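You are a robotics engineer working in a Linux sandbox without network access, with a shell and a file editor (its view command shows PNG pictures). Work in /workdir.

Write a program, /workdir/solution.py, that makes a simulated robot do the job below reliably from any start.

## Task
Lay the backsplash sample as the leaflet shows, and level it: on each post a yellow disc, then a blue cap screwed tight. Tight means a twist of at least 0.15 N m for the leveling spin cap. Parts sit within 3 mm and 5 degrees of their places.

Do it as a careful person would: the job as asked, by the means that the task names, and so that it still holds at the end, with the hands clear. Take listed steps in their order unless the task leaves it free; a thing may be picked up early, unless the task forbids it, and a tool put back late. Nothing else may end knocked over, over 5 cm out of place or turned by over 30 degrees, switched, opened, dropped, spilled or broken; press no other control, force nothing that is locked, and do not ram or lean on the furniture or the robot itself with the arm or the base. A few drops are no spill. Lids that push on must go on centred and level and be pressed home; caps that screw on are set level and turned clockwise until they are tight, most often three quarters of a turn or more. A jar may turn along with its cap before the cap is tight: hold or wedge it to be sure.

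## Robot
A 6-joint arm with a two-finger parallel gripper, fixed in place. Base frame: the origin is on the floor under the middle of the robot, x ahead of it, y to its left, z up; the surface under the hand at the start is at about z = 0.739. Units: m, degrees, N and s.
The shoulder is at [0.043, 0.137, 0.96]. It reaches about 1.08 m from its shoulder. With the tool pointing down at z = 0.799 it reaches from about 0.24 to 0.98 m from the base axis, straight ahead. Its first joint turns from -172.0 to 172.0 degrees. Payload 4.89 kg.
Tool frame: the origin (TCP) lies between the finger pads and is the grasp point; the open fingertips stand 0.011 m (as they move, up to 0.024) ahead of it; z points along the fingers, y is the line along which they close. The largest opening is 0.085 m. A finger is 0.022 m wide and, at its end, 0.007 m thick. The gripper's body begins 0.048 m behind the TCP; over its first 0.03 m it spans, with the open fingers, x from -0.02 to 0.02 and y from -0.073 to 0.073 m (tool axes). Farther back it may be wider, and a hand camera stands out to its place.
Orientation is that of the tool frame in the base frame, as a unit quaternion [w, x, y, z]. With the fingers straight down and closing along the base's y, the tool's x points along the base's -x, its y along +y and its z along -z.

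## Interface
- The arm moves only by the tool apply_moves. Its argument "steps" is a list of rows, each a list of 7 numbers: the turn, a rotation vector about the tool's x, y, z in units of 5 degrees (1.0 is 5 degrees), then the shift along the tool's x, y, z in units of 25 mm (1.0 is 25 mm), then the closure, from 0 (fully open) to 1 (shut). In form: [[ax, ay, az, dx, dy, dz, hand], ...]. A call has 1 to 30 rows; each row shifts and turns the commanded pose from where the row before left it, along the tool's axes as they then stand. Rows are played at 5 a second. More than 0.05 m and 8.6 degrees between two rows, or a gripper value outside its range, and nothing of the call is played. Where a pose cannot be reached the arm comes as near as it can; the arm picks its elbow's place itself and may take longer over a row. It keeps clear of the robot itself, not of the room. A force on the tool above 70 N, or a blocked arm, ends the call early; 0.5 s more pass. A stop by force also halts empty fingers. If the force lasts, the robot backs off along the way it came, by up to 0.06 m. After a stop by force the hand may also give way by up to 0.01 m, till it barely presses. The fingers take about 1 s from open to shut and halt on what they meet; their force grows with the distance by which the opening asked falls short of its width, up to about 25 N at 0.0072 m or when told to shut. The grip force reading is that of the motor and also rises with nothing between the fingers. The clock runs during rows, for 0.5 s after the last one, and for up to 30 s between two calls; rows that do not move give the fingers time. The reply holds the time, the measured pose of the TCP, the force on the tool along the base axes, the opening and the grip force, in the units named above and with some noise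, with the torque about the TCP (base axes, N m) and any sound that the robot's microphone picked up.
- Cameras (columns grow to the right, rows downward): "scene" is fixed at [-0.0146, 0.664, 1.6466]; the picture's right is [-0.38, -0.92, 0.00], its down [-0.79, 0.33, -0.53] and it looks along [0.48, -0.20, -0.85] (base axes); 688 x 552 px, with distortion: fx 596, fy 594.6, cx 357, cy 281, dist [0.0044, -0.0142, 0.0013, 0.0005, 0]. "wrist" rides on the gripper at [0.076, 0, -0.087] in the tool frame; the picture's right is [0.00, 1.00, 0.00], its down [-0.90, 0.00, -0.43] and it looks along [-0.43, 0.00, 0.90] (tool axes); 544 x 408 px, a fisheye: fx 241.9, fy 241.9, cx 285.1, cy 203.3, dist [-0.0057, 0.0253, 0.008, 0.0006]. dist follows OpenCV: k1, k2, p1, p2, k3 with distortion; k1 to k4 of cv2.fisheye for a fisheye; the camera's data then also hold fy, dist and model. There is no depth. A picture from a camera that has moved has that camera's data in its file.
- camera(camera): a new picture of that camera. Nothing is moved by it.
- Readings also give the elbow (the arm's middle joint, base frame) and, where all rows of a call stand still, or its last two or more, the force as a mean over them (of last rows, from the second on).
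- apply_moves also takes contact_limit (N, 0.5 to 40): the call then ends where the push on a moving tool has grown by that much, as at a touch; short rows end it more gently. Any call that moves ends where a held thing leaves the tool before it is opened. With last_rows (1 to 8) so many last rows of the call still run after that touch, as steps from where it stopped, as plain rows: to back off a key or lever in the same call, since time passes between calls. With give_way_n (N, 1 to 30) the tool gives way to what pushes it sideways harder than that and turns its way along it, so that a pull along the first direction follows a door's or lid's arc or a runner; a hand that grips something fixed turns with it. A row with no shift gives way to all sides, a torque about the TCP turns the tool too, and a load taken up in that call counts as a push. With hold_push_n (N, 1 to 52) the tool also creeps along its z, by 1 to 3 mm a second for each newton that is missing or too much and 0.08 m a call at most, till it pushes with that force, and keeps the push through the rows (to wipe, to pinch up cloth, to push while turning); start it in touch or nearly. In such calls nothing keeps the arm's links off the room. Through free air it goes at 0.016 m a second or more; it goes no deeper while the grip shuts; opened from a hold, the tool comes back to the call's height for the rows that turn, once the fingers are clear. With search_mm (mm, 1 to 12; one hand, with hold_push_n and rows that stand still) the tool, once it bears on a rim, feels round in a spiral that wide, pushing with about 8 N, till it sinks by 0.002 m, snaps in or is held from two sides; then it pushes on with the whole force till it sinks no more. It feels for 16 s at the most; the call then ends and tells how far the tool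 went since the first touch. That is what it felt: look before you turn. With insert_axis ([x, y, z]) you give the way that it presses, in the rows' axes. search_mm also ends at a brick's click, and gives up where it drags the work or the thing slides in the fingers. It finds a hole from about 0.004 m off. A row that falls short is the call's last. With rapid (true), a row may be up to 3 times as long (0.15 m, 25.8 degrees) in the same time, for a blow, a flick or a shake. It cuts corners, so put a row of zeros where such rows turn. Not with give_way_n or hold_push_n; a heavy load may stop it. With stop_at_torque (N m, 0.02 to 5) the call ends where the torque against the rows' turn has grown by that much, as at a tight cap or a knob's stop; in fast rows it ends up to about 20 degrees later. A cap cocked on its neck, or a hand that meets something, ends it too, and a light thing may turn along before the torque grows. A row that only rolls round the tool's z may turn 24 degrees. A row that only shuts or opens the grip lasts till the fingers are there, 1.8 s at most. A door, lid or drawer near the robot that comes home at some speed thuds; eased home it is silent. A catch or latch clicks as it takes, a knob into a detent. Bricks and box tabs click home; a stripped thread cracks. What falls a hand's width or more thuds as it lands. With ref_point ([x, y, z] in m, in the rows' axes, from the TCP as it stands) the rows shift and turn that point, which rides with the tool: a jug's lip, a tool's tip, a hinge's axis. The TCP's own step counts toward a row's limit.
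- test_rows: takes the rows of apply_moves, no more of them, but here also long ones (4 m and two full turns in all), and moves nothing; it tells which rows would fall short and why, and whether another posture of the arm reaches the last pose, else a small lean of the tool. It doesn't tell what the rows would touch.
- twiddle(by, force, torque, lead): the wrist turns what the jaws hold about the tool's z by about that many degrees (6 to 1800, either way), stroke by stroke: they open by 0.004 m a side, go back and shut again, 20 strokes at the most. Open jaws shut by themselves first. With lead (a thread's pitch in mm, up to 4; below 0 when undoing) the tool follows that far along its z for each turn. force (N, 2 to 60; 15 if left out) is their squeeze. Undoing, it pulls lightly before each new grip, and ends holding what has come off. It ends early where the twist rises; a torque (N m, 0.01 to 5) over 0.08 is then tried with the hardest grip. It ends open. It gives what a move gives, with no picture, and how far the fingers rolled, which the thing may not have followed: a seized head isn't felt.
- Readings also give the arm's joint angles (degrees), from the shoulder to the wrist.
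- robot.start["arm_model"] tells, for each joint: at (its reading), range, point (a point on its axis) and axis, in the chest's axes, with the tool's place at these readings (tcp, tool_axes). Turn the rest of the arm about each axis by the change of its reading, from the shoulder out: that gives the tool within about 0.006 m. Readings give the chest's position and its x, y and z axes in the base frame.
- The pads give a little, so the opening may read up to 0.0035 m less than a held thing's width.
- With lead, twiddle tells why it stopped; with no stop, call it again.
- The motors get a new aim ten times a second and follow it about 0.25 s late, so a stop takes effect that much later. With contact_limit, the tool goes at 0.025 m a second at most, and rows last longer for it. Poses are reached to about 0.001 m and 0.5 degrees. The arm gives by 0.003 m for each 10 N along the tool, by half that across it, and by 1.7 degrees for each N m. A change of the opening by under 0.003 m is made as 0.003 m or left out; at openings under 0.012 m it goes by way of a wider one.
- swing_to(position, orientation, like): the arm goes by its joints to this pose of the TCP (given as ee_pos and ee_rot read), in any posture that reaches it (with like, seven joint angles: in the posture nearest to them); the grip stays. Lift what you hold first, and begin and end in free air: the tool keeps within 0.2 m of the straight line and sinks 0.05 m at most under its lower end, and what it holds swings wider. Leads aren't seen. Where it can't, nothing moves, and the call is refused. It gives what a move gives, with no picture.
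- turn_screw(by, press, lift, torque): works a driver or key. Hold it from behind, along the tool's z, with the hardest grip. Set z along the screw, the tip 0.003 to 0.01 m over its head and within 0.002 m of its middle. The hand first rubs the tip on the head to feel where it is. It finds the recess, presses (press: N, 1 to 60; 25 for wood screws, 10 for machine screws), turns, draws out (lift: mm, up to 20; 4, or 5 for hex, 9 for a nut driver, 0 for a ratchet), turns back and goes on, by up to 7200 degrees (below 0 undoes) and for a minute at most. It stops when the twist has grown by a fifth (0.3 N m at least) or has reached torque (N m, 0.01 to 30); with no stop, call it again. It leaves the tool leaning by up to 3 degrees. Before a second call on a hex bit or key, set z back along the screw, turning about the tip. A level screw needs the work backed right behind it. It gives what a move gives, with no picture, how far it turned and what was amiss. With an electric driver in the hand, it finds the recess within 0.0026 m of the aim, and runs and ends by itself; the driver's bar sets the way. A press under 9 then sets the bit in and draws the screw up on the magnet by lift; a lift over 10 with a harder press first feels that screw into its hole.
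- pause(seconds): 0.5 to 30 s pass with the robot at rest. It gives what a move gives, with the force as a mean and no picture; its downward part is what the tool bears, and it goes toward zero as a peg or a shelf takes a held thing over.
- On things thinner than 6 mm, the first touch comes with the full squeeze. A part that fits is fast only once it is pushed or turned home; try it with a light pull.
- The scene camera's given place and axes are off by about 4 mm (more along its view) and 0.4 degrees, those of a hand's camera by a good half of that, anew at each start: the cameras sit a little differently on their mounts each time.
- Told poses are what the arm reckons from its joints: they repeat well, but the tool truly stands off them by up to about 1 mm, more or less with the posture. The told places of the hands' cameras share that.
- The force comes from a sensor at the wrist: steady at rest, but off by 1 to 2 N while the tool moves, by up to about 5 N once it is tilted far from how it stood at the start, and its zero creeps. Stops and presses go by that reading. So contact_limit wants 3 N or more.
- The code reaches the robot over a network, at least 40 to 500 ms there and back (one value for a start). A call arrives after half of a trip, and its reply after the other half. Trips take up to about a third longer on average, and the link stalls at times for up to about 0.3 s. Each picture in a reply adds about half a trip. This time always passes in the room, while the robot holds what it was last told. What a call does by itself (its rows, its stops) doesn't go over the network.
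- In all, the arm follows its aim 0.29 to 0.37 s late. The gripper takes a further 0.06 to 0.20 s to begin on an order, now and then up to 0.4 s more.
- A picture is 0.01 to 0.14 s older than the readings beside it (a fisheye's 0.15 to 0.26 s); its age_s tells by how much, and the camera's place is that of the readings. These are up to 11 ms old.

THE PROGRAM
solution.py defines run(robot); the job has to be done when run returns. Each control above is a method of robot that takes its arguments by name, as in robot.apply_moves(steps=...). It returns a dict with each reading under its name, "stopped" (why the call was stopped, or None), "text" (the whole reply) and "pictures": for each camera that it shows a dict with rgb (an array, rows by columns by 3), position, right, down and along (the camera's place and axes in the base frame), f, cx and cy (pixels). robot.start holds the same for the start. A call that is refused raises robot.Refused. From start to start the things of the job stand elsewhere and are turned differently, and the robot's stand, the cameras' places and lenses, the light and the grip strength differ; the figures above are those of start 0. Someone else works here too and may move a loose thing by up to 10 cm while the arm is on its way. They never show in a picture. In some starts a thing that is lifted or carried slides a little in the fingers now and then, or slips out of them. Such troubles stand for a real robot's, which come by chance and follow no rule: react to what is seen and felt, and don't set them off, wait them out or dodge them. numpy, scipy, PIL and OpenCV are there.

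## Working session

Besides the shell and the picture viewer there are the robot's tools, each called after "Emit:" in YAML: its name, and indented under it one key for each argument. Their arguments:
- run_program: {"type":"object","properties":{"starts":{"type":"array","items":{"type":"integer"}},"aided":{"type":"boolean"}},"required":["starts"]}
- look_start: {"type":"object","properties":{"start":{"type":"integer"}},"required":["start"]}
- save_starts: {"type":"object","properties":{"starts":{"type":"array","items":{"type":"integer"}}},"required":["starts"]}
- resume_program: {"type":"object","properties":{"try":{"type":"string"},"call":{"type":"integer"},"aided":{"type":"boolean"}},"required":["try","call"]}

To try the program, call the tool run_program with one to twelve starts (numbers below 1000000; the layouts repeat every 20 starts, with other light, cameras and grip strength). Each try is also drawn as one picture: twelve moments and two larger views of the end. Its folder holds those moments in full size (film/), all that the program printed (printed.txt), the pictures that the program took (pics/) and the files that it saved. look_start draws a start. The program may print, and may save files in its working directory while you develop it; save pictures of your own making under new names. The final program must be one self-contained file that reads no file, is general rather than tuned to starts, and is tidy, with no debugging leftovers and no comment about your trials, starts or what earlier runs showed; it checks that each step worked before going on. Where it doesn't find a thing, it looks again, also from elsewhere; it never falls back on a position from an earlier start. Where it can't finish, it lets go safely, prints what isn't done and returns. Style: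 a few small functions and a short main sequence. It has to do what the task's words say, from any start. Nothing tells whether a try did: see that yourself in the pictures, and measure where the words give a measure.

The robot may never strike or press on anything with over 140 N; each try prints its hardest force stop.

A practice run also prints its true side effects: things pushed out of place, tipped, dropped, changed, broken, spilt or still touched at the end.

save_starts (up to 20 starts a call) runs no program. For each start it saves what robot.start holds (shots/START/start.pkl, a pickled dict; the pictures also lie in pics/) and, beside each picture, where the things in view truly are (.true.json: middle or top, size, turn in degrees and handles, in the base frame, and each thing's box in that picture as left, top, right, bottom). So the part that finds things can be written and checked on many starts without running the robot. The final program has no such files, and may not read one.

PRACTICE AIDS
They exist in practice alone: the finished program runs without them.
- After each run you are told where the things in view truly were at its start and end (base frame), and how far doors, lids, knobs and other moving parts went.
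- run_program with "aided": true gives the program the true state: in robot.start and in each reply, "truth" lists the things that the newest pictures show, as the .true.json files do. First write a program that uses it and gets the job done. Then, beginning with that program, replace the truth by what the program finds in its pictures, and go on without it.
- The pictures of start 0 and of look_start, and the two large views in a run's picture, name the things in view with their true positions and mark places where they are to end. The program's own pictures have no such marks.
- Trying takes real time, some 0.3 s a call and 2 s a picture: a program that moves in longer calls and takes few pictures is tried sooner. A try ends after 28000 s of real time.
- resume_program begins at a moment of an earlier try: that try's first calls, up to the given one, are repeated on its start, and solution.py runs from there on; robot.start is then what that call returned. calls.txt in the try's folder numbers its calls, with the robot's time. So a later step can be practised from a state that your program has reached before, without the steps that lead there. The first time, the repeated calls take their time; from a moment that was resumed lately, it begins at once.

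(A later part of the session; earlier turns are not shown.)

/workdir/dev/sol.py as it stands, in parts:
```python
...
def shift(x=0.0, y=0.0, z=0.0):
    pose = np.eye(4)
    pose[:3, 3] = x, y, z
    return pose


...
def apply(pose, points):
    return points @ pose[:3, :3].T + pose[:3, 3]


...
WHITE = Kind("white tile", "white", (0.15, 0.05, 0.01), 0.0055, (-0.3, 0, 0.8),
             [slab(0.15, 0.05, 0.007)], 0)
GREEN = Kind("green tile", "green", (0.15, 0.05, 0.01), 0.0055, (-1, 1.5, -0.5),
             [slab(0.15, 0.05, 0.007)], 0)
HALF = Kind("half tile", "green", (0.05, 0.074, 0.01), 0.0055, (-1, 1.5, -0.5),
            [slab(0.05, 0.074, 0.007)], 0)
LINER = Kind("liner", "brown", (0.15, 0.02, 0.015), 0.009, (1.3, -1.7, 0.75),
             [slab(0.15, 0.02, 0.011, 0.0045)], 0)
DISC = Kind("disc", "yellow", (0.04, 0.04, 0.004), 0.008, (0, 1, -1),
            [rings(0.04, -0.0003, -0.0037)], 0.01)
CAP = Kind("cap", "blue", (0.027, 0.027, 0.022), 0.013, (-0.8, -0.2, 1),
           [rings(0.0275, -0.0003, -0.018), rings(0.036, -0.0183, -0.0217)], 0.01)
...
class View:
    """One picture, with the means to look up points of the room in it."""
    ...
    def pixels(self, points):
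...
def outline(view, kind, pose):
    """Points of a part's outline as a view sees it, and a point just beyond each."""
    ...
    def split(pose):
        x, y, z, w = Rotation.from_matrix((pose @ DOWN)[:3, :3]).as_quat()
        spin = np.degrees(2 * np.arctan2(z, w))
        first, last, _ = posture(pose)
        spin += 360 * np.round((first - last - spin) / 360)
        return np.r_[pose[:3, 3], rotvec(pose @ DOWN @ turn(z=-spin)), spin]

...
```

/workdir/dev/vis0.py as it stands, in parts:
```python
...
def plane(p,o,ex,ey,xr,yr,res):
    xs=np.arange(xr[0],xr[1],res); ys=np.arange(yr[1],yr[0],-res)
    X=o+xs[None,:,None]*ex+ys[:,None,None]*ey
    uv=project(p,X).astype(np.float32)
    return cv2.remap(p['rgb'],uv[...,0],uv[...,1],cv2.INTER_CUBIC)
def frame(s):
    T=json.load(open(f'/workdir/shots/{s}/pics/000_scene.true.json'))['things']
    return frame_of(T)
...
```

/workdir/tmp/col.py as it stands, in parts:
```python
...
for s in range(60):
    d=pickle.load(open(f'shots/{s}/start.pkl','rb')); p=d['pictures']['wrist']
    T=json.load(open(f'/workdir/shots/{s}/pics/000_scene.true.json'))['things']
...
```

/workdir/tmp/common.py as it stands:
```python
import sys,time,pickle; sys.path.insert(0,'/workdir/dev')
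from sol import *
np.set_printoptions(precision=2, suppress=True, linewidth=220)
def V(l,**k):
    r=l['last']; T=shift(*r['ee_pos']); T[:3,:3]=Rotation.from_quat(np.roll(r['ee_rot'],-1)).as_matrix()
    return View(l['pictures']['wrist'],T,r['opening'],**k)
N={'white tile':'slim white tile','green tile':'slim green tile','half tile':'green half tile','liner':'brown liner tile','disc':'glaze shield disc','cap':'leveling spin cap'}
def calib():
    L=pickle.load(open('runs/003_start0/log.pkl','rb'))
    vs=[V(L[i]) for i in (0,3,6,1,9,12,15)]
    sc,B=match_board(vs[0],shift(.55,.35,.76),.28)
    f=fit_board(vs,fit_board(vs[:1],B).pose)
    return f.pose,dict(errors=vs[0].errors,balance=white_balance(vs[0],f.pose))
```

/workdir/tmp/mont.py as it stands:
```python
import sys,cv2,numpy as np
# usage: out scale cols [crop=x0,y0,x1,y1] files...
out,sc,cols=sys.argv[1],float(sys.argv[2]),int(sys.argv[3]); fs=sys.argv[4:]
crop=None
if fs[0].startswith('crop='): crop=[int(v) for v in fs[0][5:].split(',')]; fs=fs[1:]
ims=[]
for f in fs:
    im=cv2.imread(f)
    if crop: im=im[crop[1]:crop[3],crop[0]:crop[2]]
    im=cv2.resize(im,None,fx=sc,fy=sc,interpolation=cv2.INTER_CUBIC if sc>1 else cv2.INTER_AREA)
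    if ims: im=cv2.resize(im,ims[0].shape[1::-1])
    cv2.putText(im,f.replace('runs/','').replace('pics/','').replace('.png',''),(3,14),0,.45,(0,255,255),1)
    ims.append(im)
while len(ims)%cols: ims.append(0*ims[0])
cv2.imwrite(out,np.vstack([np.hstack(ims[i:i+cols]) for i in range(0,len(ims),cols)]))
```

View /workdir/runs/008_start0/film.png

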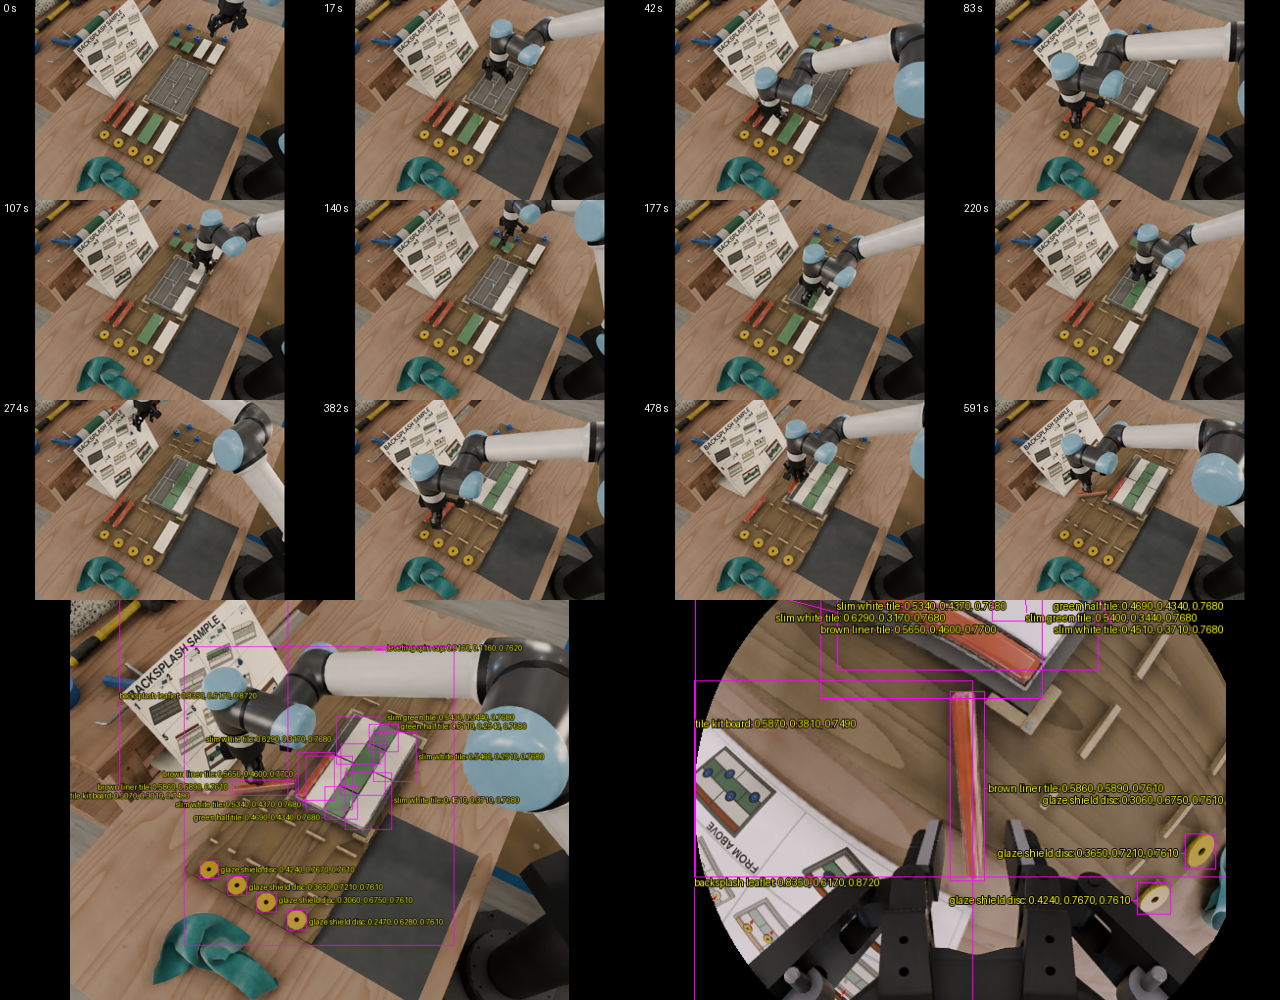

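```bash
cd /workdir; head -90 runs/008_start0/printed.txt | cut -c1-200; echo ...; grep -n "===\|Trying\|DOWN\|CRASH\|Trouble" runs/008_start0/printed.txt | cut -c1-200
```

```text
  view 0 measure_board/glimpse_board
match 0.37445387 [0.56 0.34 0.76]
  #3 5s measure_board/glimpse_board/move [575.3 326.9 961.8] F [-0.4, 0.2, 0.7] Tz 0.02 op 0.0851 0.0  
  view 1 measure_board/glimpse_board
match 0.28941917 [0.55 0.35 0.76]
fit_board q=0.99 [547.   355.95 766.51] [  0.     0.   -51.87] [-0.02  0.01  0.35 -0.14  0.22  0.1   0.34  1.72]
fit_board q=0.17 [527.17 336.35 766.95] [  0.     0.   128.04] [ 0.08 -0.06  0.29 -0.12 -0.56 -0.17  0.9  -1.12]
  #5 8s measure_board/move [602.6 285.1 851.8] F [0.2, 0.4, 0.3] Tz 0.01 op 0.0851 0.1  
  #6 10s measure_board [602.5 285.2 851.9] F [0.3, 0.1, 0.5] Tz 0.01 op 0.0851 0.0  
  view 2 measure_board
  #8 12s measure_board/move [565.2 332.1 852.1] F [1.6, -0.3, 0.0] Tz 0.08 op 0.0851 0.1  
  #9 13s measure_board [565.3 332.  851.9] F [1.5, -0.4, -0.2] Tz 0.06 op 0.0851 0.0  
  view 3 measure_board
  #11 16s measure_board/move [528.7 380.  851.2] F [0.8, 0.0, -0.2] Tz 0.0 op 0.0851 0.2  
  #12 17s measure_board [528.8 379.8 851.3] F [0.4, -0.1, -0.1] Tz 0.0 op 0.0851 0.0  
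  view 4 measure_board
  #14 21s measure_board/move [547.5 420.6 850.4] F [0.2, -0.3, 0.3] Tz 0.02 op 0.0851 0.1  
  #15 22s measure_board [547.5 420.5 850.5] F [0.2, 0.0, 0.1] Tz 0.01 op 0.0851 0.1  
  view 5 measure_board
  #17 24s measure_board/move [561.9 303.7 851.6] F [1.2, -0.7, -0.7] Tz 0.12 op 0.0851 0.0  
  #18 26s measure_board [561.9 303.8 851.5] F [1.4, -0.7, -0.8] Tz 0.14 op 0.0851 0.2  
  view 6 measure_board
  #20 30s measure_board/move [516.3 395.5 851.5] F [0.1, -0.3, 0.1] Tz 0.01 op 0.0851 0.1  
  #21 32s measure_board [516.3 395.4 851.5] F [-0.1, -0.4, -0.1] Tz 0.02 op 0.0851 0.1  
  view 7 measure_board
fit_board q=0.98 [549.52 350.95 763.07] [  0.     0.   -51.88] [-0.61  2.1   6.12  0.18 -0.36 -0.01 -1.66 -0.71]
BOARD [549.52 350.95 763.07] [0.94 1.01 1.05]
=== PART 0 white tile [-76.5 -64.5  10. ] call 22
  #23 36s approach/search/move [-347.4   76.3  159.2] F [0.2, -0.1, -0.1] Tz 0.01 op 0.0851 0.2  
  view 8 pick/approach/search
    fit fit_loose q=0.99 white tile at [-280.    78.3    1.5] tilt 0.0 ERR [ 0.5 -0.1  0.6] truetilt 0 dyaw 0.1
    fit fit_loose q=0.99 white tile at [-280.2   78.3    1.5] tilt 1.1 ERR [ 0.3 -0.1  0.6] truetilt 0 dyaw 0.0
    fit fit_loose q=0.30 white tile at [-246.6   78.5    0.7] tilt 0.0
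    fit fit_loose q=0.30 white tile at [-246.1   78.6    0.5] tilt 0.6
    fit fit_loose q=0.30 white tile at [-227.1   78.5    0.7] tilt 0.0
    fit fit_loose q=0.30 white tile at [-226.8   78.5    0.6] tilt 0.5
    fit fit_loose q=0.40 white tile at [-154.3  256.3  -16.4] tilt 0.0
    fit fit_loose q=0.50 white tile at [-159.2  237.8    1.7] tilt 9.5
  #25 40s pick/approach/move [-280.3   78.7   71.4] F [1.0, 0.0, 0.1] Tz 0.01 op 0.0624 0.2  
  view 9 fit/pick/approach
    fit fit_loose q=0.99 white tile at [-280.2   78.     1.8] tilt 0.0 ERR [ 0.3 -0.4  0.9] truetilt 0 dyaw 0.2
    fit fit_loose q=0.99 white tile at [-280.2   78.     1.8] tilt 0.1 ERR [ 0.3 -0.4  0.9] truetilt 0 dyaw 0.2
  #27 42s pick/settle/move [-280.    78.2   33.7] F [0.5, 0.0, 0.5] Tz 0.03 op 0.0624 0.0  
  #28 45s fit/pick/feel [-280.    78.1   19.1] F [0.9, 0.4, 0.9] Tz 0.01 op 0.0624 0.2  
  #29 46s fit/pick/move [-279.7   77.7   21. ] F [0.8, 0.5, -0.3] Tz 0.02 op 0.0624 0.0  
  #30 48s fit/pick/grip [-279.7   77.7   21. ] F [0.3, 0.5, 0.6] Tz 0.01 op 0.0501 24.9  
  #31 50s clear_out/rise/move [-280.1   78.3   84.7] F [0.6, -0.2, -1.6] Tz 0.0 op 0.0501 24.4  
  view 10 fit/pick/look_in_hand
    fit look_in_hand q=0.99 white tile at [-280.4   78.2   65. ] tilt 0.0 ERR [ 0.1 -0.2  0.1] truetilt 0 dyaw 0.1
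    HELD [-0.31  0.03 14.7 ] zaxis [-0.15  0.06] yaw 0.09
  #33 56s fit/lay_tile/move [-76.2 -67.4  85.9] F [0.5, 0.5, -1.6] Tz 0.01 op 0.0501 24.9  
  #34 58s lay_tile/settle/move [-76.4 -67.5  69. ] F [0.5, 0.1, -1.2] Tz 0.03 op 0.0501 24.7  
  #35 59s lay_tile/settle/move [-76.5 -68.9  68.7] F [0.9, 0.3, -0.6] Tz 0.01 op 0.0501 25.1  
  #36 60s lay_tile/settle/move [-76.5 -68.5  68.9] F [0.5, 0.6, -1.2] Tz 0.01 op 0.0501 24.3  
  #37 63s fit/lay_tile/feel [-76.6 -68.8  43.1] F [0.4, 0.0, -0.8] Tz 0.02 op 0.0501 24.3  
  view 11 fit/lay_tile/look_in_hand
    fit look_in_hand q=0.91 white tile at [-77.9 -68.5  24.7] tilt 0.6 ERR [-2.4  0.1  1.8] truetilt 0 dyaw -0.1
    HELD [ 1.4   0.3  13.44] zaxis [0.42 0.03] yaw 0.13
  #39 65s lay_tile/settle/move [-74.7 -65.1  37. ] F [0.5, 0.0, -0.8] Tz 0.03 op 0.0501 24.4  
  #40 66s lay_tile/settle/move [-74.8 -65.1  36.5] F [0.1, 0.0, -1.4] Tz 0.02 op 0.0501 24.5  
  #41 68s fit/lay_tile/feel [-75.  -64.4  30.9] F [0.4, 0.6, -1.0] Tz 0.01 op 0.0501 24.5  
  #42 70s fit/lay_tile/grip [-75.1 -64.5  30.9] F [0.2, 0.4, 0.5] Tz 0.01 op 0.0577 0.1  
  #43 72s tile_is_down/rise/move [-75.3 -64.8  49.2] F [0.4, 0.6, -0.6] Tz 0.01 op 0.0577 0.0  
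  #44 73s fit/tile_is_down/move [-76.6 -64.   49.2] F [0.3, 0.8, -0.3] Tz 0.01 op 0.0305 0.1  
  #45 77s fit/tile_is_down/feel [-76.6 -64.3  33.3] F [0.0, -0.4, 5.0] Tz 0.0 op 0.0305 0.0  
  #46 78s clear_out/rise/move [-76.8 -64.2  86.2] F [0.6, 0.8, -0.9] Tz -0.01 op 0.0305 0.1  
DOWN True
  view 12 fit/fit
=== DONE white tile at [-76.5 -64.5   5. ] tilt 0.0 ERR [-0.5 -0.2  0.1] truetilt 0 dyaw 0.1
=== PART 1 white tile [ 76.5 -64.5  10. ] call 47
  #48 83s approach/search/move [-346.3   77.1  162. ] F [0.3, 0.5, -0.6] Tz 0.01 op 0.0851 0.1  
  view 13 pick/approach/search
    fit fit_loose q=0.39 white tile at [-153.9  255.9  -16.2] tilt 0.0
    fit fit_loose q=0.47 white tile at [-159.3  235.4    4. ] tilt 10.6
    fit fit_loose q=0.34 white tile at [-388.7  441.4   -8.9] tilt 10.1
    fit fit_loose q=0.34 white tile at [-141.4   39.2   -6.5] tilt 0.0
    fit fit_loose q=0.35 white tile at [-143.5   40.6   -4.6] tilt 6.3
  #50 89s approach/search/move [350.5  75.3 157.3] F [0.3, 1.0, 0.1] Tz 0.01 op 0.0851 0.0  
  view 14 pick/approach/search
    fit fit_loose q=0.99 white tile at [280.3  -1.5   2. ] tilt 0.0 ERR [0.6 0.  1.1] truetilt 0 dyaw 0.0
    fit fit_loose q=0.99 white tile at [280.2  -1.5   2.1] tilt 0.4 ERR [0.5 0.  1.2] truetilt 0 dyaw 0.1
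    fit fit_loose q=0.30 white tile at [230.2  -1.3   3.4] tilt 1.4
    fit fit_loose q=0.43 white tile at [159.4 272.2  15.9] tilt 0.0
    fit fit_loose q=0.45 white tile at [157.6 275.2  12.6] tilt 18.1
    fit fit_loose q=0.30 white tile at [165.6 237.1   5.6] tilt 0.0
    fit fit_loose q=0.32 white tile at [154.5 237.6  -1.9] tilt 16.4
    fit fit_loose q=0.34 white tile at [116.9 262.4 -24.1] tilt 0.0
    fit fit_loose q=0.62 white tile at [125.2 234.9   0.2] tilt 17.8
    fit fit_loose q=0.43 white tile at [161.7 267.6  20.2] tilt 0.0
    fit fit_loose q=0.30 white tile at [158.4 274.7  16.7] tilt 18.1
...
28:=== PART 0 white tile [-76.5 -64.5  10. ] call 22
67:DOWN True
69:=== DONE white tile at [-76.5 -64.5   5. ] tilt 0.0 ERR [-0.5 -0.2  0.1] truetilt 0 dyaw 0.1
70:=== PART 1 white tile [ 76.5 -64.5  10. ] call 47
117:DOWN True
119:=== DONE white tile at [ 76.5 -64.5   5. ] tilt 0.0 ERR [-0.6 -0.8  0.1] truetilt 0 dyaw 0.1
120:=== PART 2 half tile [-114.7  -11.5   10. ] call 72
171:DOWN True
173:=== DONE half tile at [-114.7  -11.5    5. ] tilt 0.0 ERR [0.3 0.6 0.1] truetilt 0 dyaw 0.1
174:=== PART 3 green tile [  0.  -11.5  10. ] call 105
212:DOWN True
214:=== DONE green tile at [  0.  -11.5   5. ] tilt 0.0 ERR [0.4 0.3 0.1] truetilt 0 dyaw 0.1
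215:=== PART 4 half tile [114.8 -11.5  10. ] call 127
255:DOWN True
257:=== DONE half tile at [114.8 -11.5   5. ] tilt 0.0 ERR [0.6 0.  0.1] truetilt 0 dyaw 0.1
258:=== PART 5 white tile [-76.5  41.5  10. ] call 155
295:Trying again: the white tile is gone from where it lay
359:Trying again: a white tile lies out of reach
391:Trying again: stopped in row 6: the force on the tool passed its limit at 79 N (the readings are from after the stop); the commanded pose is now the measured one
496:DOWN True
498:=== DONE white tile at [-76.5  41.5   5. ] tilt 0.0 ERR [0.8 0.6 0.1] truetilt 0 dyaw 0.1
499:=== PART 6 white tile [76.5 41.5 10. ] call 210
562:DOWN True
564:=== DONE white tile at [76.5 41.5  5. ] tilt 0.0 ERR [ 0.7 -0.1  0.1] truetilt 0 dyaw 0.1
565:=== PART 7 liner [-76.5  79.5  15. ] call 246
602:DOWN True
604:=== DONE liner at [-76.5  79.5   7.5] tilt 0.0 ERR [-0.3  0.   0.6] truetilt 0 dyaw 0.1
605:=== PART 8 liner [76.5 79.5 15. ] call 271
626:Trying again: stopped in row 9: the held thing left the tool; the commanded pose is now the measured one
652:Trying again: the liner is gone from where it lay
677:Trying again: the liner is gone from where it lay
704:Trying again: the liner is gone from where it lay
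729:Trying again: the liner is gone from where it lay
754:Trying again: the liner is gone from where it lay
755:CRASH Traceback (most recent call last):
763:    _L['kind']=kind.name; print('=== PART',len(job.placed),kind.name,_b(place[:3,3]),'call',_L['n']); r=_fit0(job,kind,place,*a); print('=== DONE',_cmp(kind,place)); return r
766:    raise Trouble(f"a {kind.name} could not be put in its place")
767:<run_path>.Trouble: a liner could not be put in its place
```

```bash
cd /workdir && sed -n '258,420p' runs/008_start0/printed.txt | grep -v "q=0.[0-4]" | cut -c1-170; echo ......; sed -n '605,655p' runs/008_start0/printed.txt | cut -c1-190; grep "look_in_hand q" runs/008_start0/printed.txt | cut -c1-150
```

```text
=== PART 5 white tile [-76.5  41.5  10. ] call 155
  #156 274s approach/search/move [131.9 271.1 160. ] F [0.2, 0.0, 0.7] Tz 0.01 op 0.0851 0.2  
  view 35 pick/approach/search
    fit fit_loose q=0.50 white tile at [ -1.6 256.3 -10. ] tilt 0.0
    fit fit_loose q=0.59 white tile at [ -1.2 256.3  -9.4] tilt 5.4
    fit fit_loose q=0.50 white tile at [ 71.5 654.1  -5.5] tilt 10.0
  #158 279s pick/approach/move [  1.3 253.7  61.1] F [-1.4, -1.1, 3.3] Tz 0.0 op 0.0633 0.0  
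  view 36 fit/pick/approach
Trying again: the white tile is gone from where it lay
  #160 282s clear_out/rise/move [  1.3 254.1  84.5] F [-0.1, 0.5, -0.2] Tz 0.0 op 0.0624 0.0  
  #161 285s approach/search/move [  2.5 283.  160.6] F [0.3, 0.8, -0.3] Tz 0.0 op 0.0851 0.0  
  view 37 pick/approach/search
    fit fit_loose q=0.51 white tile at [ 59.8 274.6   0.6] tilt 0.0
    fit fit_loose q=0.55 white tile at [  8.  273.7   0.1] tilt 0.0
    fit fit_loose q=0.51 white tile at [-76.  561.6  20.1] tilt 0.0
    fit fit_loose q=0.52 white tile at [-79.1 583.    7. ] tilt 5.1
    fit fit_loose q=0.53 white tile at [-82.6 609.4  -1.5] tilt 0.0
  #163 288s approach/search/move [  0.9 285.9 160.9] F [0.0, -0.3, 0.5] Tz 0.02 op 0.0851 0.0  
  view 38 pick/approach/search
    fit fit_loose q=0.54 white tile at [  8.  274.   -1.2] tilt 0.0
    fit fit_loose q=0.57 white tile at [-78.3 594.8   6.6] tilt 0.0
    fit fit_loose q=0.59 white tile at [-81.  614.3  -5.5] tilt 3.7
    fit fit_loose q=0.53 white tile at [-81.9 617.5 -16.1] tilt 10.4
Trying again: a white tile lies out of reach
  #165 291s approach/search/move [  1.8 301.4 161.7] F [0.1, 0.5, 0.5] Tz 0.01 op 0.0851 0.1  
  view 39 pick/approach/search
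  #167 295s approach/search/move [-42.2 386.7 143.3] F [-3.3, -3.5, 1.8] Tz 0.05 op 0.086 0.6 STOP stopped in row 6: the force on the tool passed its limit at 79 N (the r
Trying again: stopped in row 6: the force on the tool passed its limit at 79 N (the readings are from after the stop); the commanded pose is now the measured one
  #168 296s approach/search/move [-41.  346.4 156. ] F [0.6, 0.0, -0.6] Tz 0.04 op 0.0851 0.0  {'stops so far': '1, the hardest at 79 N'}
  view 40 pick/approach/search
    fit fit_loose q=0.51 white tile at [-102.8  434.5   -6.5] tilt 0.0
    fit fit_loose q=0.58 white tile at [-102.8  440.6  -15.3] tilt 9.0
    fit fit_loose q=0.52 white tile at [ -6.4 314.3   2.5] tilt 0.0
    fit fit_loose q=0.51 white tile at [-165.9  453.5   -8.2] tilt 5.9
......
=== PART 8 liner [76.5 79.5 15. ] call 271
  #272 505s approach/search/move [-289.5  223.4  158.9] F [0.0, -0.4, 0.5] Tz 0.01 op 0.0848 0.1  {'stops so far': '1, the hardest at 79 N'}
  view 66 pick/approach/search
    fit fit_loose q=0.98 liner at [-280.   192.9    2.7] tilt 0.0 ERR [ 0.8 -0.1 -0.2] truetilt 0 dyaw 0.1
    fit fit_loose q=0.98 liner at [-280.1  192.8    3. ] tilt 1.7 ERR [ 0.7 -0.2  0.1] truetilt 0 dyaw 0.1
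  #274 509s pick/approach/move [-280.2  193.6   76.3] F [0.2, -0.4, 0.8] Tz 0.01 op 0.0319 0.1  {'stops so far': '1, the hardest at 79 N'}
  view 67 fit/pick/approach
    fit fit_loose q=0.98 liner at [-280.   192.8    3.4] tilt 0.0 ERR [ 0.8 -0.2  0.5] truetilt 0 dyaw 0.1
    fit fit_loose q=0.98 liner at [-280.1  192.7    3.7] tilt 0.6 ERR [ 0.7 -0.3  0.8] truetilt 0 dyaw 0.1
  #276 512s pick/settle/move [-279.8  193.2   40.7] F [0.0, 0.0, 1.0] Tz 0.01 op 0.0319 0.0  {'stops so far': '1, the hardest at 79 N'}
  #277 513s pick/settle/move [-279.8  193.2   41.1] F [0.1, -0.1, 0.6] Tz 0.0 op 0.0319 0.1  {'stops so far': '1, the hardest at 79 N'}
  #278 514s pick/settle/move [-280.8  192.5   40.6] F [0.3, 0.3, 1.2] Tz 0.0 op 0.0319 0.1  {'stops so far': '1, the hardest at 79 N'}
  #279 515s pick/settle/move [-280.   193.    40.9] F [-0.1, -0.2, 1.0] Tz 0.0 op 0.0319 0.2  {'stops so far': '1, the hardest at 79 N'}
  #280 518s fit/pick/feel [-280.1  193.3   25.9] F [0.2, -0.1, 1.4] Tz 0.02 op 0.0319 0.1  {'stops so far': '1, the hardest at 79 N'}
  #281 519s fit/pick/move [-280.1  193.3   25.9] F [0.3, 0.2, 1.3] Tz 0.02 op 0.0319 0.1  {'stops so far': '1, the hardest at 79 N'}
  #282 521s fit/pick/grip [-280.1  193.3   25.9] F [0.3, 0.3, 1.2] Tz 0.02 op 0.0199 25.0  {'stops so far': '1, the hardest at 79 N'}
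  #283 523s clear_out/rise/move [-279.8  193.1   85.6] F [0.0, -0.3, 0.0] Tz 0.0 op 0.0199 24.7  {'stops so far': '1, the hardest at 79 N'}
  view 68 fit/pick/look_in_hand
    fit look_in_hand q=0.92 liner at [-280.4  193.    63.3] tilt 0.2 ERR [0.4 0.  0.4] truetilt 0 dyaw 0.0
    HELD [-0.64  0.08 14.8 ] zaxis [-0.02 -0.05] yaw -0.16
  #285 526s fit/lay_tile/move [-146.2  150.1   85.5] F [-0.8, 0.2, 0.9] Tz -0.01 op 0.0 19.9 STOP stopped in row 9: the held thing left the tool; the commanded pose is now the measured one {
Trying again: stopped in row 9: the held thing left the tool; the commanded pose is now the measured one
  #286 528s approach/search/move [-152.8  189.6  160. ] F [-0.2, 0.0, 1.0] Tz 0.01 op 0.0851 0.0  {'stops so far': '1, the hardest at 79 N'}
  view 69 pick/approach/search
    fit fit_loose q=0.30 liner at [-76.6  75.8  -7.8] tilt 0.0 ERR [ -0.4  -3.7 -14.7] truetilt 0 dyaw 0.6
    fit fit_loose q=0.95 liner at [-76.3  77.7   0.8] tilt 5.4 ERR [-0.1 -1.8 -6.1] truetilt 0 dyaw 1.4
  #288 531s approach/search/move [-291.9  229.8  159.2] F [-0.2, 0.1, 0.9] Tz 0.01 op 0.0851 0.1  {'stops so far': '1, the hardest at 79 N'}
  view 70 pick/approach/search
    fit fit_loose q=0.33 liner at [-149.8  170.1  -26.4] tilt 0.0 ERR [ 15.   -5.6 -24.3] truetilt 90 dyaw 0.2
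    fit fit_loose q=0.30 liner at [-149.5  169.8  -26.7] tilt 2.6 ERR [ 15.3  -5.9 -24.6] truetilt 90 dyaw -0.4
  #290 534s approach/search/move [-346.9   76.5  159.8] F [0.2, 0.5, 1.0] Tz 0.0 op 0.0851 0.1  {'stops so far': '1, the hardest at 79 N'}
  view 71 pick/approach/search
    fit fit_loose q=0.32 liner at [-83.8  83.6  -6.8] tilt 0.0 ERR [ -7.6   4.1 -13.7] truetilt 0 dyaw 0.4
    fit fit_loose q=0.56 liner at [-170.6  171.5    4.3] tilt 0.0 ERR [-5.8 -4.2  6.4] truetilt 90 dyaw 0.3
    fit fit_loose q=0.70 liner at [-170.5  172.     3.9] tilt 6.2 ERR [-5.7 -3.7  6. ] truetilt 90 dyaw -2.3
    fit fit_loose q=0.31 liner at [-102.6   82.9   -4.7] tilt 0.0 ERR [-26.4   3.4 -11.6] truetilt 0 dyaw 0.4
    fit fit_loose q=0.32 liner at [-99.6  82.8  -3.9] tilt 6.8 ERR [-23.4   3.3 -10.8] truetilt 0 dyaw -1.3
    fit fit_loose q=0.34 liner at [-146.    82.8   -4.8] tilt 0.0
    fit fit_loose q=0.30 liner at [-144.5   82.7   -4.1] tilt 5.1
  #292 537s pick/approach/move [-174.5  171.8   76.9] F [0.0, -0.3, 1.4] Tz 0.01 op 0.0319 0.0  {'stops so far': '1, the hardest at 79 N'}
  view 72 fit/pick/approach
    fit fit_loose q=0.30 liner at [-167.2  173.8    0.1] tilt 0.0 ERR [-2.4 -1.9  2.2] truetilt 90 dyaw 0.5
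    fit fit_loose q=0.30 liner at [-167.9  173.6    4.9] tilt 6.6 ERR [-3.1 -2.1  7. ] truetilt 90 dyaw -0.2
    fit fit_loose q=0.30 liner at [-158.8  175.7  -44.3] tilt 0.0
    fit fit_loose q=0.30 liner at [-158.7  175.6  -44.5] tilt 2.3
    fit fit_loose q=0.30 liner at [-142.6  154.4  -44.4] tilt 0.0
    fit fit_loose q=0.30 liner at [-150.4  165.   -45.4] tilt 3.0
Trying again: the liner is gone from where it lay
  #294 540s clear_out/rise/move [-175.2  172.2   85. ] F [-0.3, 0.2, 1.0] Tz 0.0 op 0.0319 0.1  {'stops so far': '1, the hardest at 79 N'}
  #295 541s approach/search/move [-182.1  211.2  160.3] F [-0.1, 0.5, 1.4] Tz -0.01 op 0.0848 0.0  {'stops so far': '1, the hardest at 79 N'}
  view 73 pick/approach/search
    fit look_in_hand q=0.99 white tile at [-280.4   78.2   65. ] tilt 0.0 ERR [ 0.1 -0.2  0.1] truetilt 0 dyaw 0.1
    fit look_in_hand q=0.91 white tile at [-77.9 -68.5  24.7] tilt 0.6 ERR [-2.4  0.1  1.8] truetilt 0 dyaw -0.1
    fit look_in_hand q=0.98 white tile at [280.2  -2.   64.6] tilt 0.1 ERR [-0.3  0.1  0.7] truetilt 0 dyaw 0.0
    fit look_in_hand q=0.88 white tile at [ 77.1 -68.7  25. ] tilt 0.6 ERR [0.1 0.  2.1] truetilt 0 dyaw -0.1
    fit look_in_hand q=0.73 half tile at [250.3  79.2  72.7] tilt 5.5 ERR [-0.5  0.8  1.8] truetilt 0 dyaw -0.1
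    fit look_in_hand q=0.91 half tile at [-114.8   -7.6   20.4] tilt 5.6 ERR [ 0.   0.9 -0.5] truetilt 5 dyaw 0.2
    fit look_in_hand q=0.85 green tile at [-280.3   -2.5   64.4] tilt 0.2 ERR [-0.2 -0.4  0.5] truetilt 0 dyaw 0.2
    fit look_in_hand q=0.91 green tile at [ -0.5 -11.7  22.8] tilt 0.3 ERR [-0.1  0.1 -0.1] truetilt 0 dyaw 0.0
    fit look_in_hand q=0.98 half tile at [250.2 159.5  71.5] tilt 0.1 ERR [-0.2  0.7 -1.4] truetilt 0 dyaw -0.1
    fit look_in_hand q=0.84 half tile at [115.8 -15.4  23. ] tilt 0.4 ERR [ 0.3  0.9 -0.9] truetilt 1 dyaw -0.0
    fit look_in_hand q=0.99 white tile at [-280.4  -82.2   64.9] tilt 0.0 ERR [ 0.  -0.3  0. ] truetilt 0 dyaw 0.1
    fit look_in_hand q=0.95 white tile at [-78.1  45.6  23.7] tilt 0.9 ERR [-1.7  0.3  0.8] truetilt 0 dyaw -0.2
    fit look_in_hand q=0.99 white tile at [280.2 -82.1  64.4] tilt 0.2 ERR [ 0.1 -0.2  0.5] truetilt 0 dyaw 0.1
    fit look_in_hand q=0.98 white tile at [76.7 45.8 23. ] tilt 0.4 ERR [ 0.  -0.2  1.1] truetilt 0 dyaw -0.4
    fit look_in_hand q=0.94 liner at [-280.3  143.5   63.7] tilt 0.3 ERR [-0.4 -0.5  0.8] truetilt 0 dyaw -0.1
    fit look_in_hand q=0.95 liner at [-75.6  79.3  25.8] tilt 0.4 ERR [-0.1  0.4  0.9] truetilt 0 dyaw 0.5
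    fit look_in_hand q=0.92 liner at [-280.4  193.    63.3] tilt 0.2 ERR [0.4 0.  0.4] truetilt 0 dyaw 0.0
```

```bash
cd /workdir && ls runs/008_start0/pics/*wrist.png | tail -14 | tr '\n' ' '; P=runs/008_start0/pics; python3 tmp/mont.py tmp/a.png 0.9 3 $P/038_wrist.png $P/159_wrist.png $P/169_wrist.png $P/287_wrist.png $P/291_wrist.png $P/293_wrist.png; sed -n '120,172p' runs/008_start0/printed.txt | grep -v "q=0.[0-4]" | cut -c1-170
```

```text
runs/008_start0/pics/345_wrist.png runs/008_start0/pics/347_wrist.png runs/008_start0/pics/350_wrist.png runs/008_start0/pics/352_wrist.png runs/008_start0/pics/354_wrist.png runs/008_start0/pics/357_wrist.png runs/008_start0/pics/360_wrist.png runs/008_start0/pics/362_wrist.png runs/008_start0/pics/364_wrist.png runs/008_start0/pics/366_wrist.png runs/008_start0/pics/369_wrist.png runs/008_start0/pics/371_wrist.png runs/008_start0/pics/373_wrist.png runs/008_start0/pics/375_wrist.png === PART 2 half tile [-114.7  -11.5   10. ] call 72
  #73 131s approach/search/move [-346.5   76.7  161.8] F [0.8, -0.9, 0.2] Tz 0.01 op 0.0848 0.1  
  view 19 pick/approach/search
  #75 137s approach/search/move [349.9  74.2 158.4] F [-0.1, 0.4, -0.1] Tz 0.0 op 0.0848 0.0  
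  view 20 pick/approach/search
    fit fit_loose q=0.96 half tile at [248.5  79.7  -2.9] tilt 0.0 ERR [-0.9  1.5 -3.8] truetilt 0 dyaw 0.2
    fit fit_loose q=0.97 half tile at [248.5  79.8  -3.1] tilt 0.4 ERR [-0.9  1.6 -4. ] truetilt 0 dyaw 0.2
    fit fit_loose q=0.97 half tile at [248.4 161.6  -3.5] tilt 0.0 ERR [-1.4  3.6 -4.4] truetilt 0 dyaw 0.3
    fit fit_loose q=0.98 half tile at [248.5 161.5  -3.3] tilt 1.0 ERR [-1.3  3.5 -4.2] truetilt 0 dyaw 0.6
  #77 140s pick/approach/move [248.3  80.2  60.2] F [0.7, 0.2, 0.6] Tz 0.0 op 0.0848 0.1  
  view 21 fit/pick/approach
    fit fit_loose q=0.99 half tile at [250.1  79.6  -0.4] tilt 0.0 ERR [ 0.7  1.4 -1.3] truetilt 0 dyaw 0.1
    fit fit_loose q=0.99 half tile at [250.1  79.6  -0.4] tilt 0.0 ERR [ 0.7  1.4 -1.3] truetilt 0 dyaw 0.1
  #79 142s pick/settle/move [250.4  79.2  25.2] F [0.1, 0.6, 0.5] Tz 0.01 op 0.0848 0.0  
  #80 143s pick/settle/move [250.4  79.1  25.3] F [0.1, 0.9, 0.4] Tz 0.02 op 0.0848 0.0  
  #81 145s pick/settle/move [249.8  80.1  25.9] F [0.3, 0.1, 0.4] Tz 0.0 op 0.0848 0.1  
  #82 146s pick/settle/move [249.8  80.   25.9] F [0.2, 0.3, 0.8] Tz 0.0 op 0.0848 0.1  
  #83 149s fit/pick/feel [250.3  79.3  10.3] F [0.0, 0.7, 0.7] Tz 0.03 op 0.0848 0.0  
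  #84 150s fit/pick/move [250.3  79.4  14.8] F [0.2, 0.2, 0.0] Tz 0.01 op 0.0848 0.0  
  #85 152s fit/pick/grip [250.2  79.4  14.8] F [0.3, 0.2, 0.0] Tz 0.01 op 0.0736 24.9  
  #86 154s clear_out/rise/move [250.   79.4  85. ] F [-0.2, 0.8, -0.9] Tz 0.01 op 0.0736 24.5  
  view 22 fit/pick/look_in_hand
    fit look_in_hand q=0.73 half tile at [250.3  79.2  72.7] tilt 5.5 ERR [-0.5  0.8  1.8] truetilt 0 dyaw -0.1
    HELD [ 0.73 -0.37  7.33] zaxis [ 5.47 -0.01] yaw -0.12
  #88 157s fit/lay_tile/move [-114.9   -7.2   83.8] F [-0.3, 0.4, 0.0] Tz 0.01 op 0.0736 24.5  
  #89 159s lay_tile/settle/move [-115.3   -6.6   60.6] F [-0.2, 1.0, 0.1] Tz 0.03 op 0.0736 24.5  
  #90 160s lay_tile/settle/move [-114.3   -6.2   61.5] F [-0.2, 1.0, -0.5] Tz 0.03 op 0.0736 24.5  
  #91 162s lay_tile/settle/move [-115.5   -5.7   61.3] F [-0.2, 0.7, -0.3] Tz 0.01 op 0.0736 24.7  
  #92 163s lay_tile/settle/move [-115.5   -5.8   61. ] F [0.0, 0.8, -0.4] Tz 0.01 op 0.0736 25.0  
  #93 165s fit/lay_tile/feel [-115.    -6.4   34.8] F [-0.6, 0.7, 0.0] Tz 0.02 op 0.0736 25.3  
  view 23 fit/lay_tile/look_in_hand
    fit look_in_hand q=0.91 half tile at [-114.8   -7.6   20.4] tilt 5.6 ERR [ 0.   0.9 -0.5] truetilt 5 dyaw 0.2
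    HELD [-0.12 -0.33  9.46] zaxis [-0.2  -0.02] yaw -0.05
  #95 168s lay_tile/settle/move [-114.9  -11.1   32.9] F [2.4, 2.6, -0.1] Tz 0.02 op 0.0736 24.7  
  #96 169s lay_tile/settle/move [-114.9  -11.1   32.6] F [3.6, 2.6, 1.1] Tz 0.04 op 0.0736 24.6  
  #97 170s lay_tile/settle/move [-114.8  -10.9   32.4] F [2.9, 2.3, 0.9] Tz 0.03 op 0.0736 24.5  
  #98 171s lay_tile/settle/move [-114.8  -11.5   32.5] F [3.5, 4.0, -0.1] Tz 0.01 op 0.0736 25.0  
  #99 174s fit/lay_tile/feel [-115.6  -11.8   25.6] F [3.3, 2.9, 1.7] Tz 0.04 op 0.0736 24.9  
  #100 176s fit/lay_tile/grip [-115.6  -11.8   25.5] F [0.0, 0.8, 0.6] Tz 0.02 op 0.0809 0.0  
  #101 177s tile_is_down/rise/move [-115.7  -13.5   45.4] F [0.2, 0.3, -0.2] Tz 0.01 op 0.0809 0.1  
  #102 178s fit/tile_is_down/move [-114.8  -11.5   45.8] F [-0.1, 0.6, 0.4] Tz 0.01 op 0.0535 0.0  
  #103 182s fit/tile_is_down/feel [-114.5  -11.5   30. ] F [-0.7, -0.5, 4.5] Tz 0.04 op 0.054 0.5  
  #104 184s clear_out/rise/move [-114.7  -11.6   85.8] F [0.3, 0.8, 0.3] Tz 0.01 op 0.0535 0.0  
DOWN True
  view 24 fit/fit[ WARN:0@0.013] global loadsave.cpp:275 findDecoder imread_('runs/008_start0/pics/038_wrist.png'): can't open/read file: check file path/integrity
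Traceback (most recent call last):
  File "/workdir/tmp/mont.py", line 10, in <module>
    im=cv2.resize(im,None,fx=sc,fy=sc,interpolation=cv2.INTER_CUBIC if sc>1 else cv2.INTER_AREA)
cv2.error: OpenCV(4.12.0) /io/opencv/modules/imgproc/src/resize.cpp:4208: error: (-215:Assertion failed) !ssize.empty() in function 'resize'
```

View /workdir/tmp/a.png

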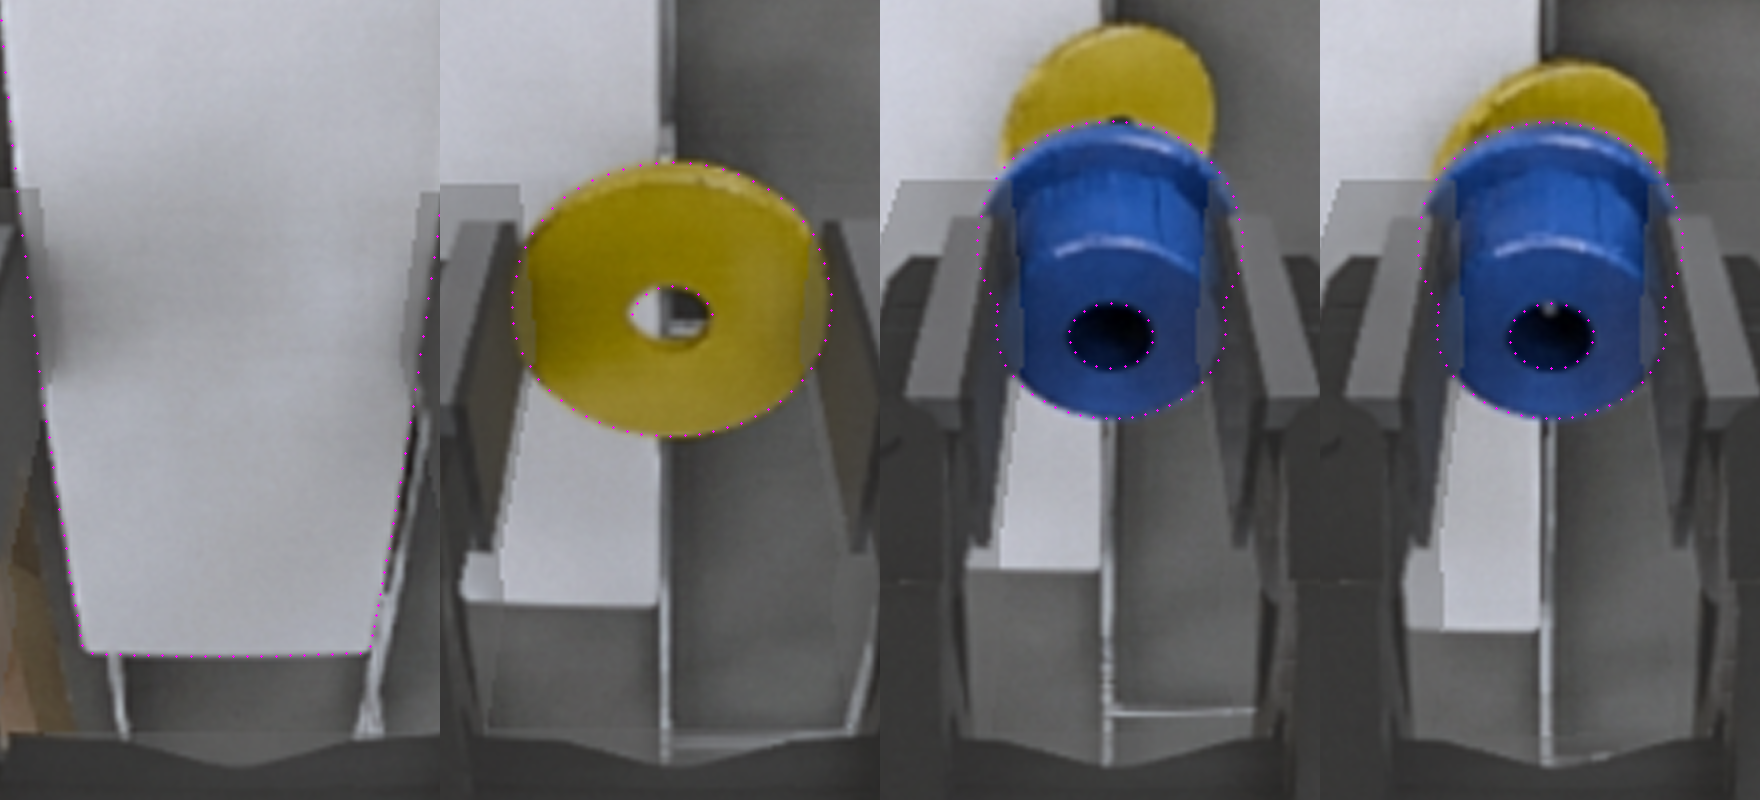

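```bash
cd /workdir && cat >> tmp/common.py <<'EOF'
import glob,json
KINDS={k.name:k for k in (WHITE,GREEN,HALF,LINER,DISC,CAP)}
class Run:
    def __init__(s,n):
        s.dir=glob.glob('/workdir/runs/%03d_*'%int(n))[0]; s.L=pickle.load(open(s.dir+'/log.pkl','rb')); s.B=s.L['board']
        s.meta=s.L['views']; s.files=sorted(glob.glob(s.dir+'/pics/*_wrist.png'),key=lambda f:int(f.split('/')[-1].split('_')[0]))
        s.pos=np.array([json.load(open(f[:-3]+'json'))['position'] for f in s.files])
        s.map=[]; j=0
        for m in s.meta:
            while norm(s.pos[j]-m['picture']['position'])>1e-6: j+=1
            s.map.append(s.files[j]); j+=1
    def view(s,i):
        m=s.meta[i]; return View(dict(m['picture'],rgb=cv2.imread(s.map[i])[:,:,::-1]),m['tool'],m['opening'],s.L['errors'],s.L['balance'])
def paint(v,fits=(),S=2,mask=False):
    im=v.rgb*(.6+.4*v.clear[...,None])+40*(1-v.clear[...,None]) if mask else v.rgb
    im=cv2.resize(np.clip(im,0,255).astype(np.uint8),None,fx=S,fy=S,interpolation=cv2.INTER_CUBIC)
    for kind,pose in fits:
        for u in v.pixels(apply(pose,outline(v,kind,pose)[0])): cv2.circle(im,np.round(u*S+(S-1)/2).astype(int),1,(255,0,255),-1)
    return im
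def sheet(ims,cols,out='/workdir/tmp/a.png'):
    ims=list(ims)
    while len(ims)%cols: ims.append(0*ims[0])
    cv2.imwrite(out,np.vstack([np.hstack(ims[i:i+cols]) for i in range(0,len(ims),cols)])[:,:,::-1])
EOF
cat > tmp/show.py <<'EOF'
from common import *
# show.py scale cols [crop=..] [fits] run:view ...
S,cols=float(sys.argv[1]),int(sys.argv[2]); crop=None; ims=[]; R={}; fits=False
for a in sys.argv[3:]:
    if a.startswith('crop='): crop=[int(int(v)*S) for v in a[5:].split(',')]; continue
    if a=='fits': fits=True; continue
    r,ii=a.split(':'); r=R.setdefault(r,None) or Run(r)
    for i in map(int,ii.split(',')):
        F=[(KINDS[f[0]],f[3]) for f in r.meta[i]['fits'] if f[2]>.45 and fits]
        im=paint(r.view(i),F,S)
        if crop: im=im[crop[1]:crop[3],crop[0]:crop[2]].copy()
        cv2.putText(im,'%s:%d'%(a.split(':')[0],i),(3,14),0,.5,(255,255,0),1); ims.append(im)
sheet(ims,cols)
EOF
python3 tmp/show.py 1.1 3 8:11,36,40,69,71,72
```

```text
(no output)
```

View /workdir/tmp/a.png

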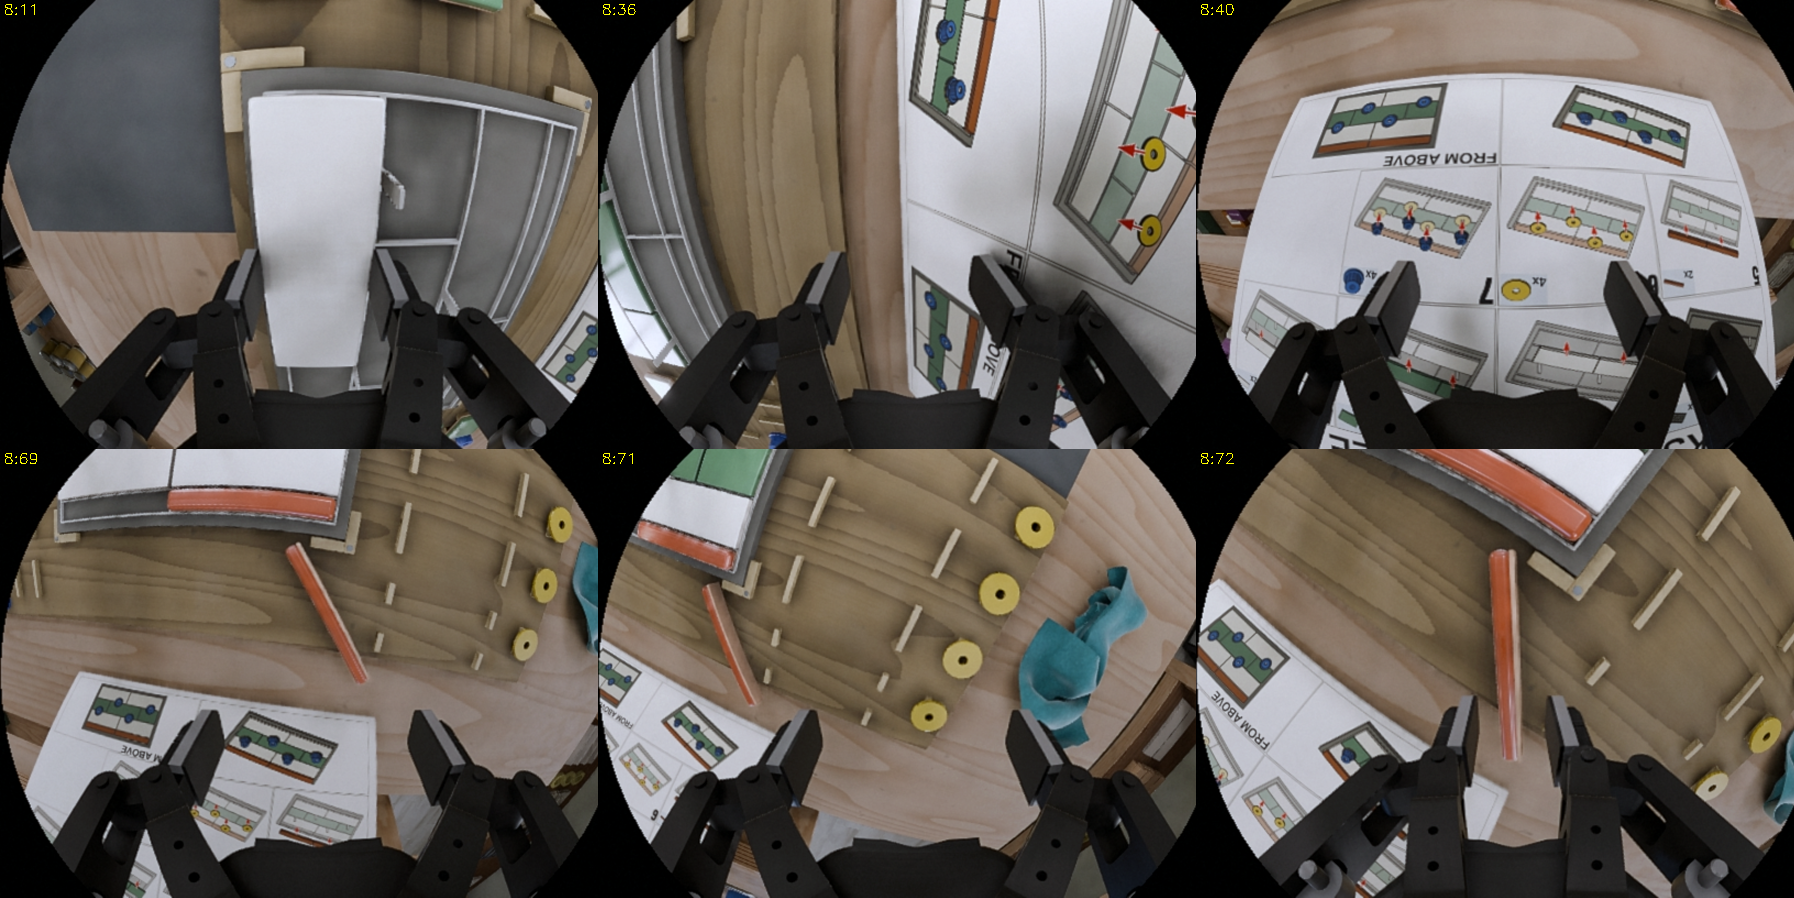

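```bash
cd /workdir && cat > tmp/t3.py <<'EOF'
from common import *
import vis0
ims=[]
for s in list(range(20))+[21,55,33,47]:
    st=pickle.load(open(f'shots/{s}/start.pkl','rb')); o,R,_=vis0.frame(s)
    B=np.eye(4); B[:3,:3]=R; B[:3,3]=o; B=B@shift(.28,.002,-.001)
    im=vis0.plane(st['pictures']['scene'],B[:3,3]+[0,0,-.02],R[:,0],R[:,1],(-.62,.62),(-.36,.44),.003).copy()
    P=lambda x,y:(int((x+.62)/.003),int((.44-y)/.003))
    cv2.circle(im,P(.06,-.19),4,(255,0,255),1); cv2.circle(im,P(0,.16),4,(255,0,255),1)
    cv2.rectangle(im,P(-.24,.225),P(.2,.5),(255,0,255),1)
    cv2.putText(im,'%d %.2f'%(s,norm(B[:2,3])),(3,14),0,.5,(255,255,0),1); ims.append(im)
sheet(ims,4)
EOF
python3 tmp/t3.py
```

```text
(no output)
```

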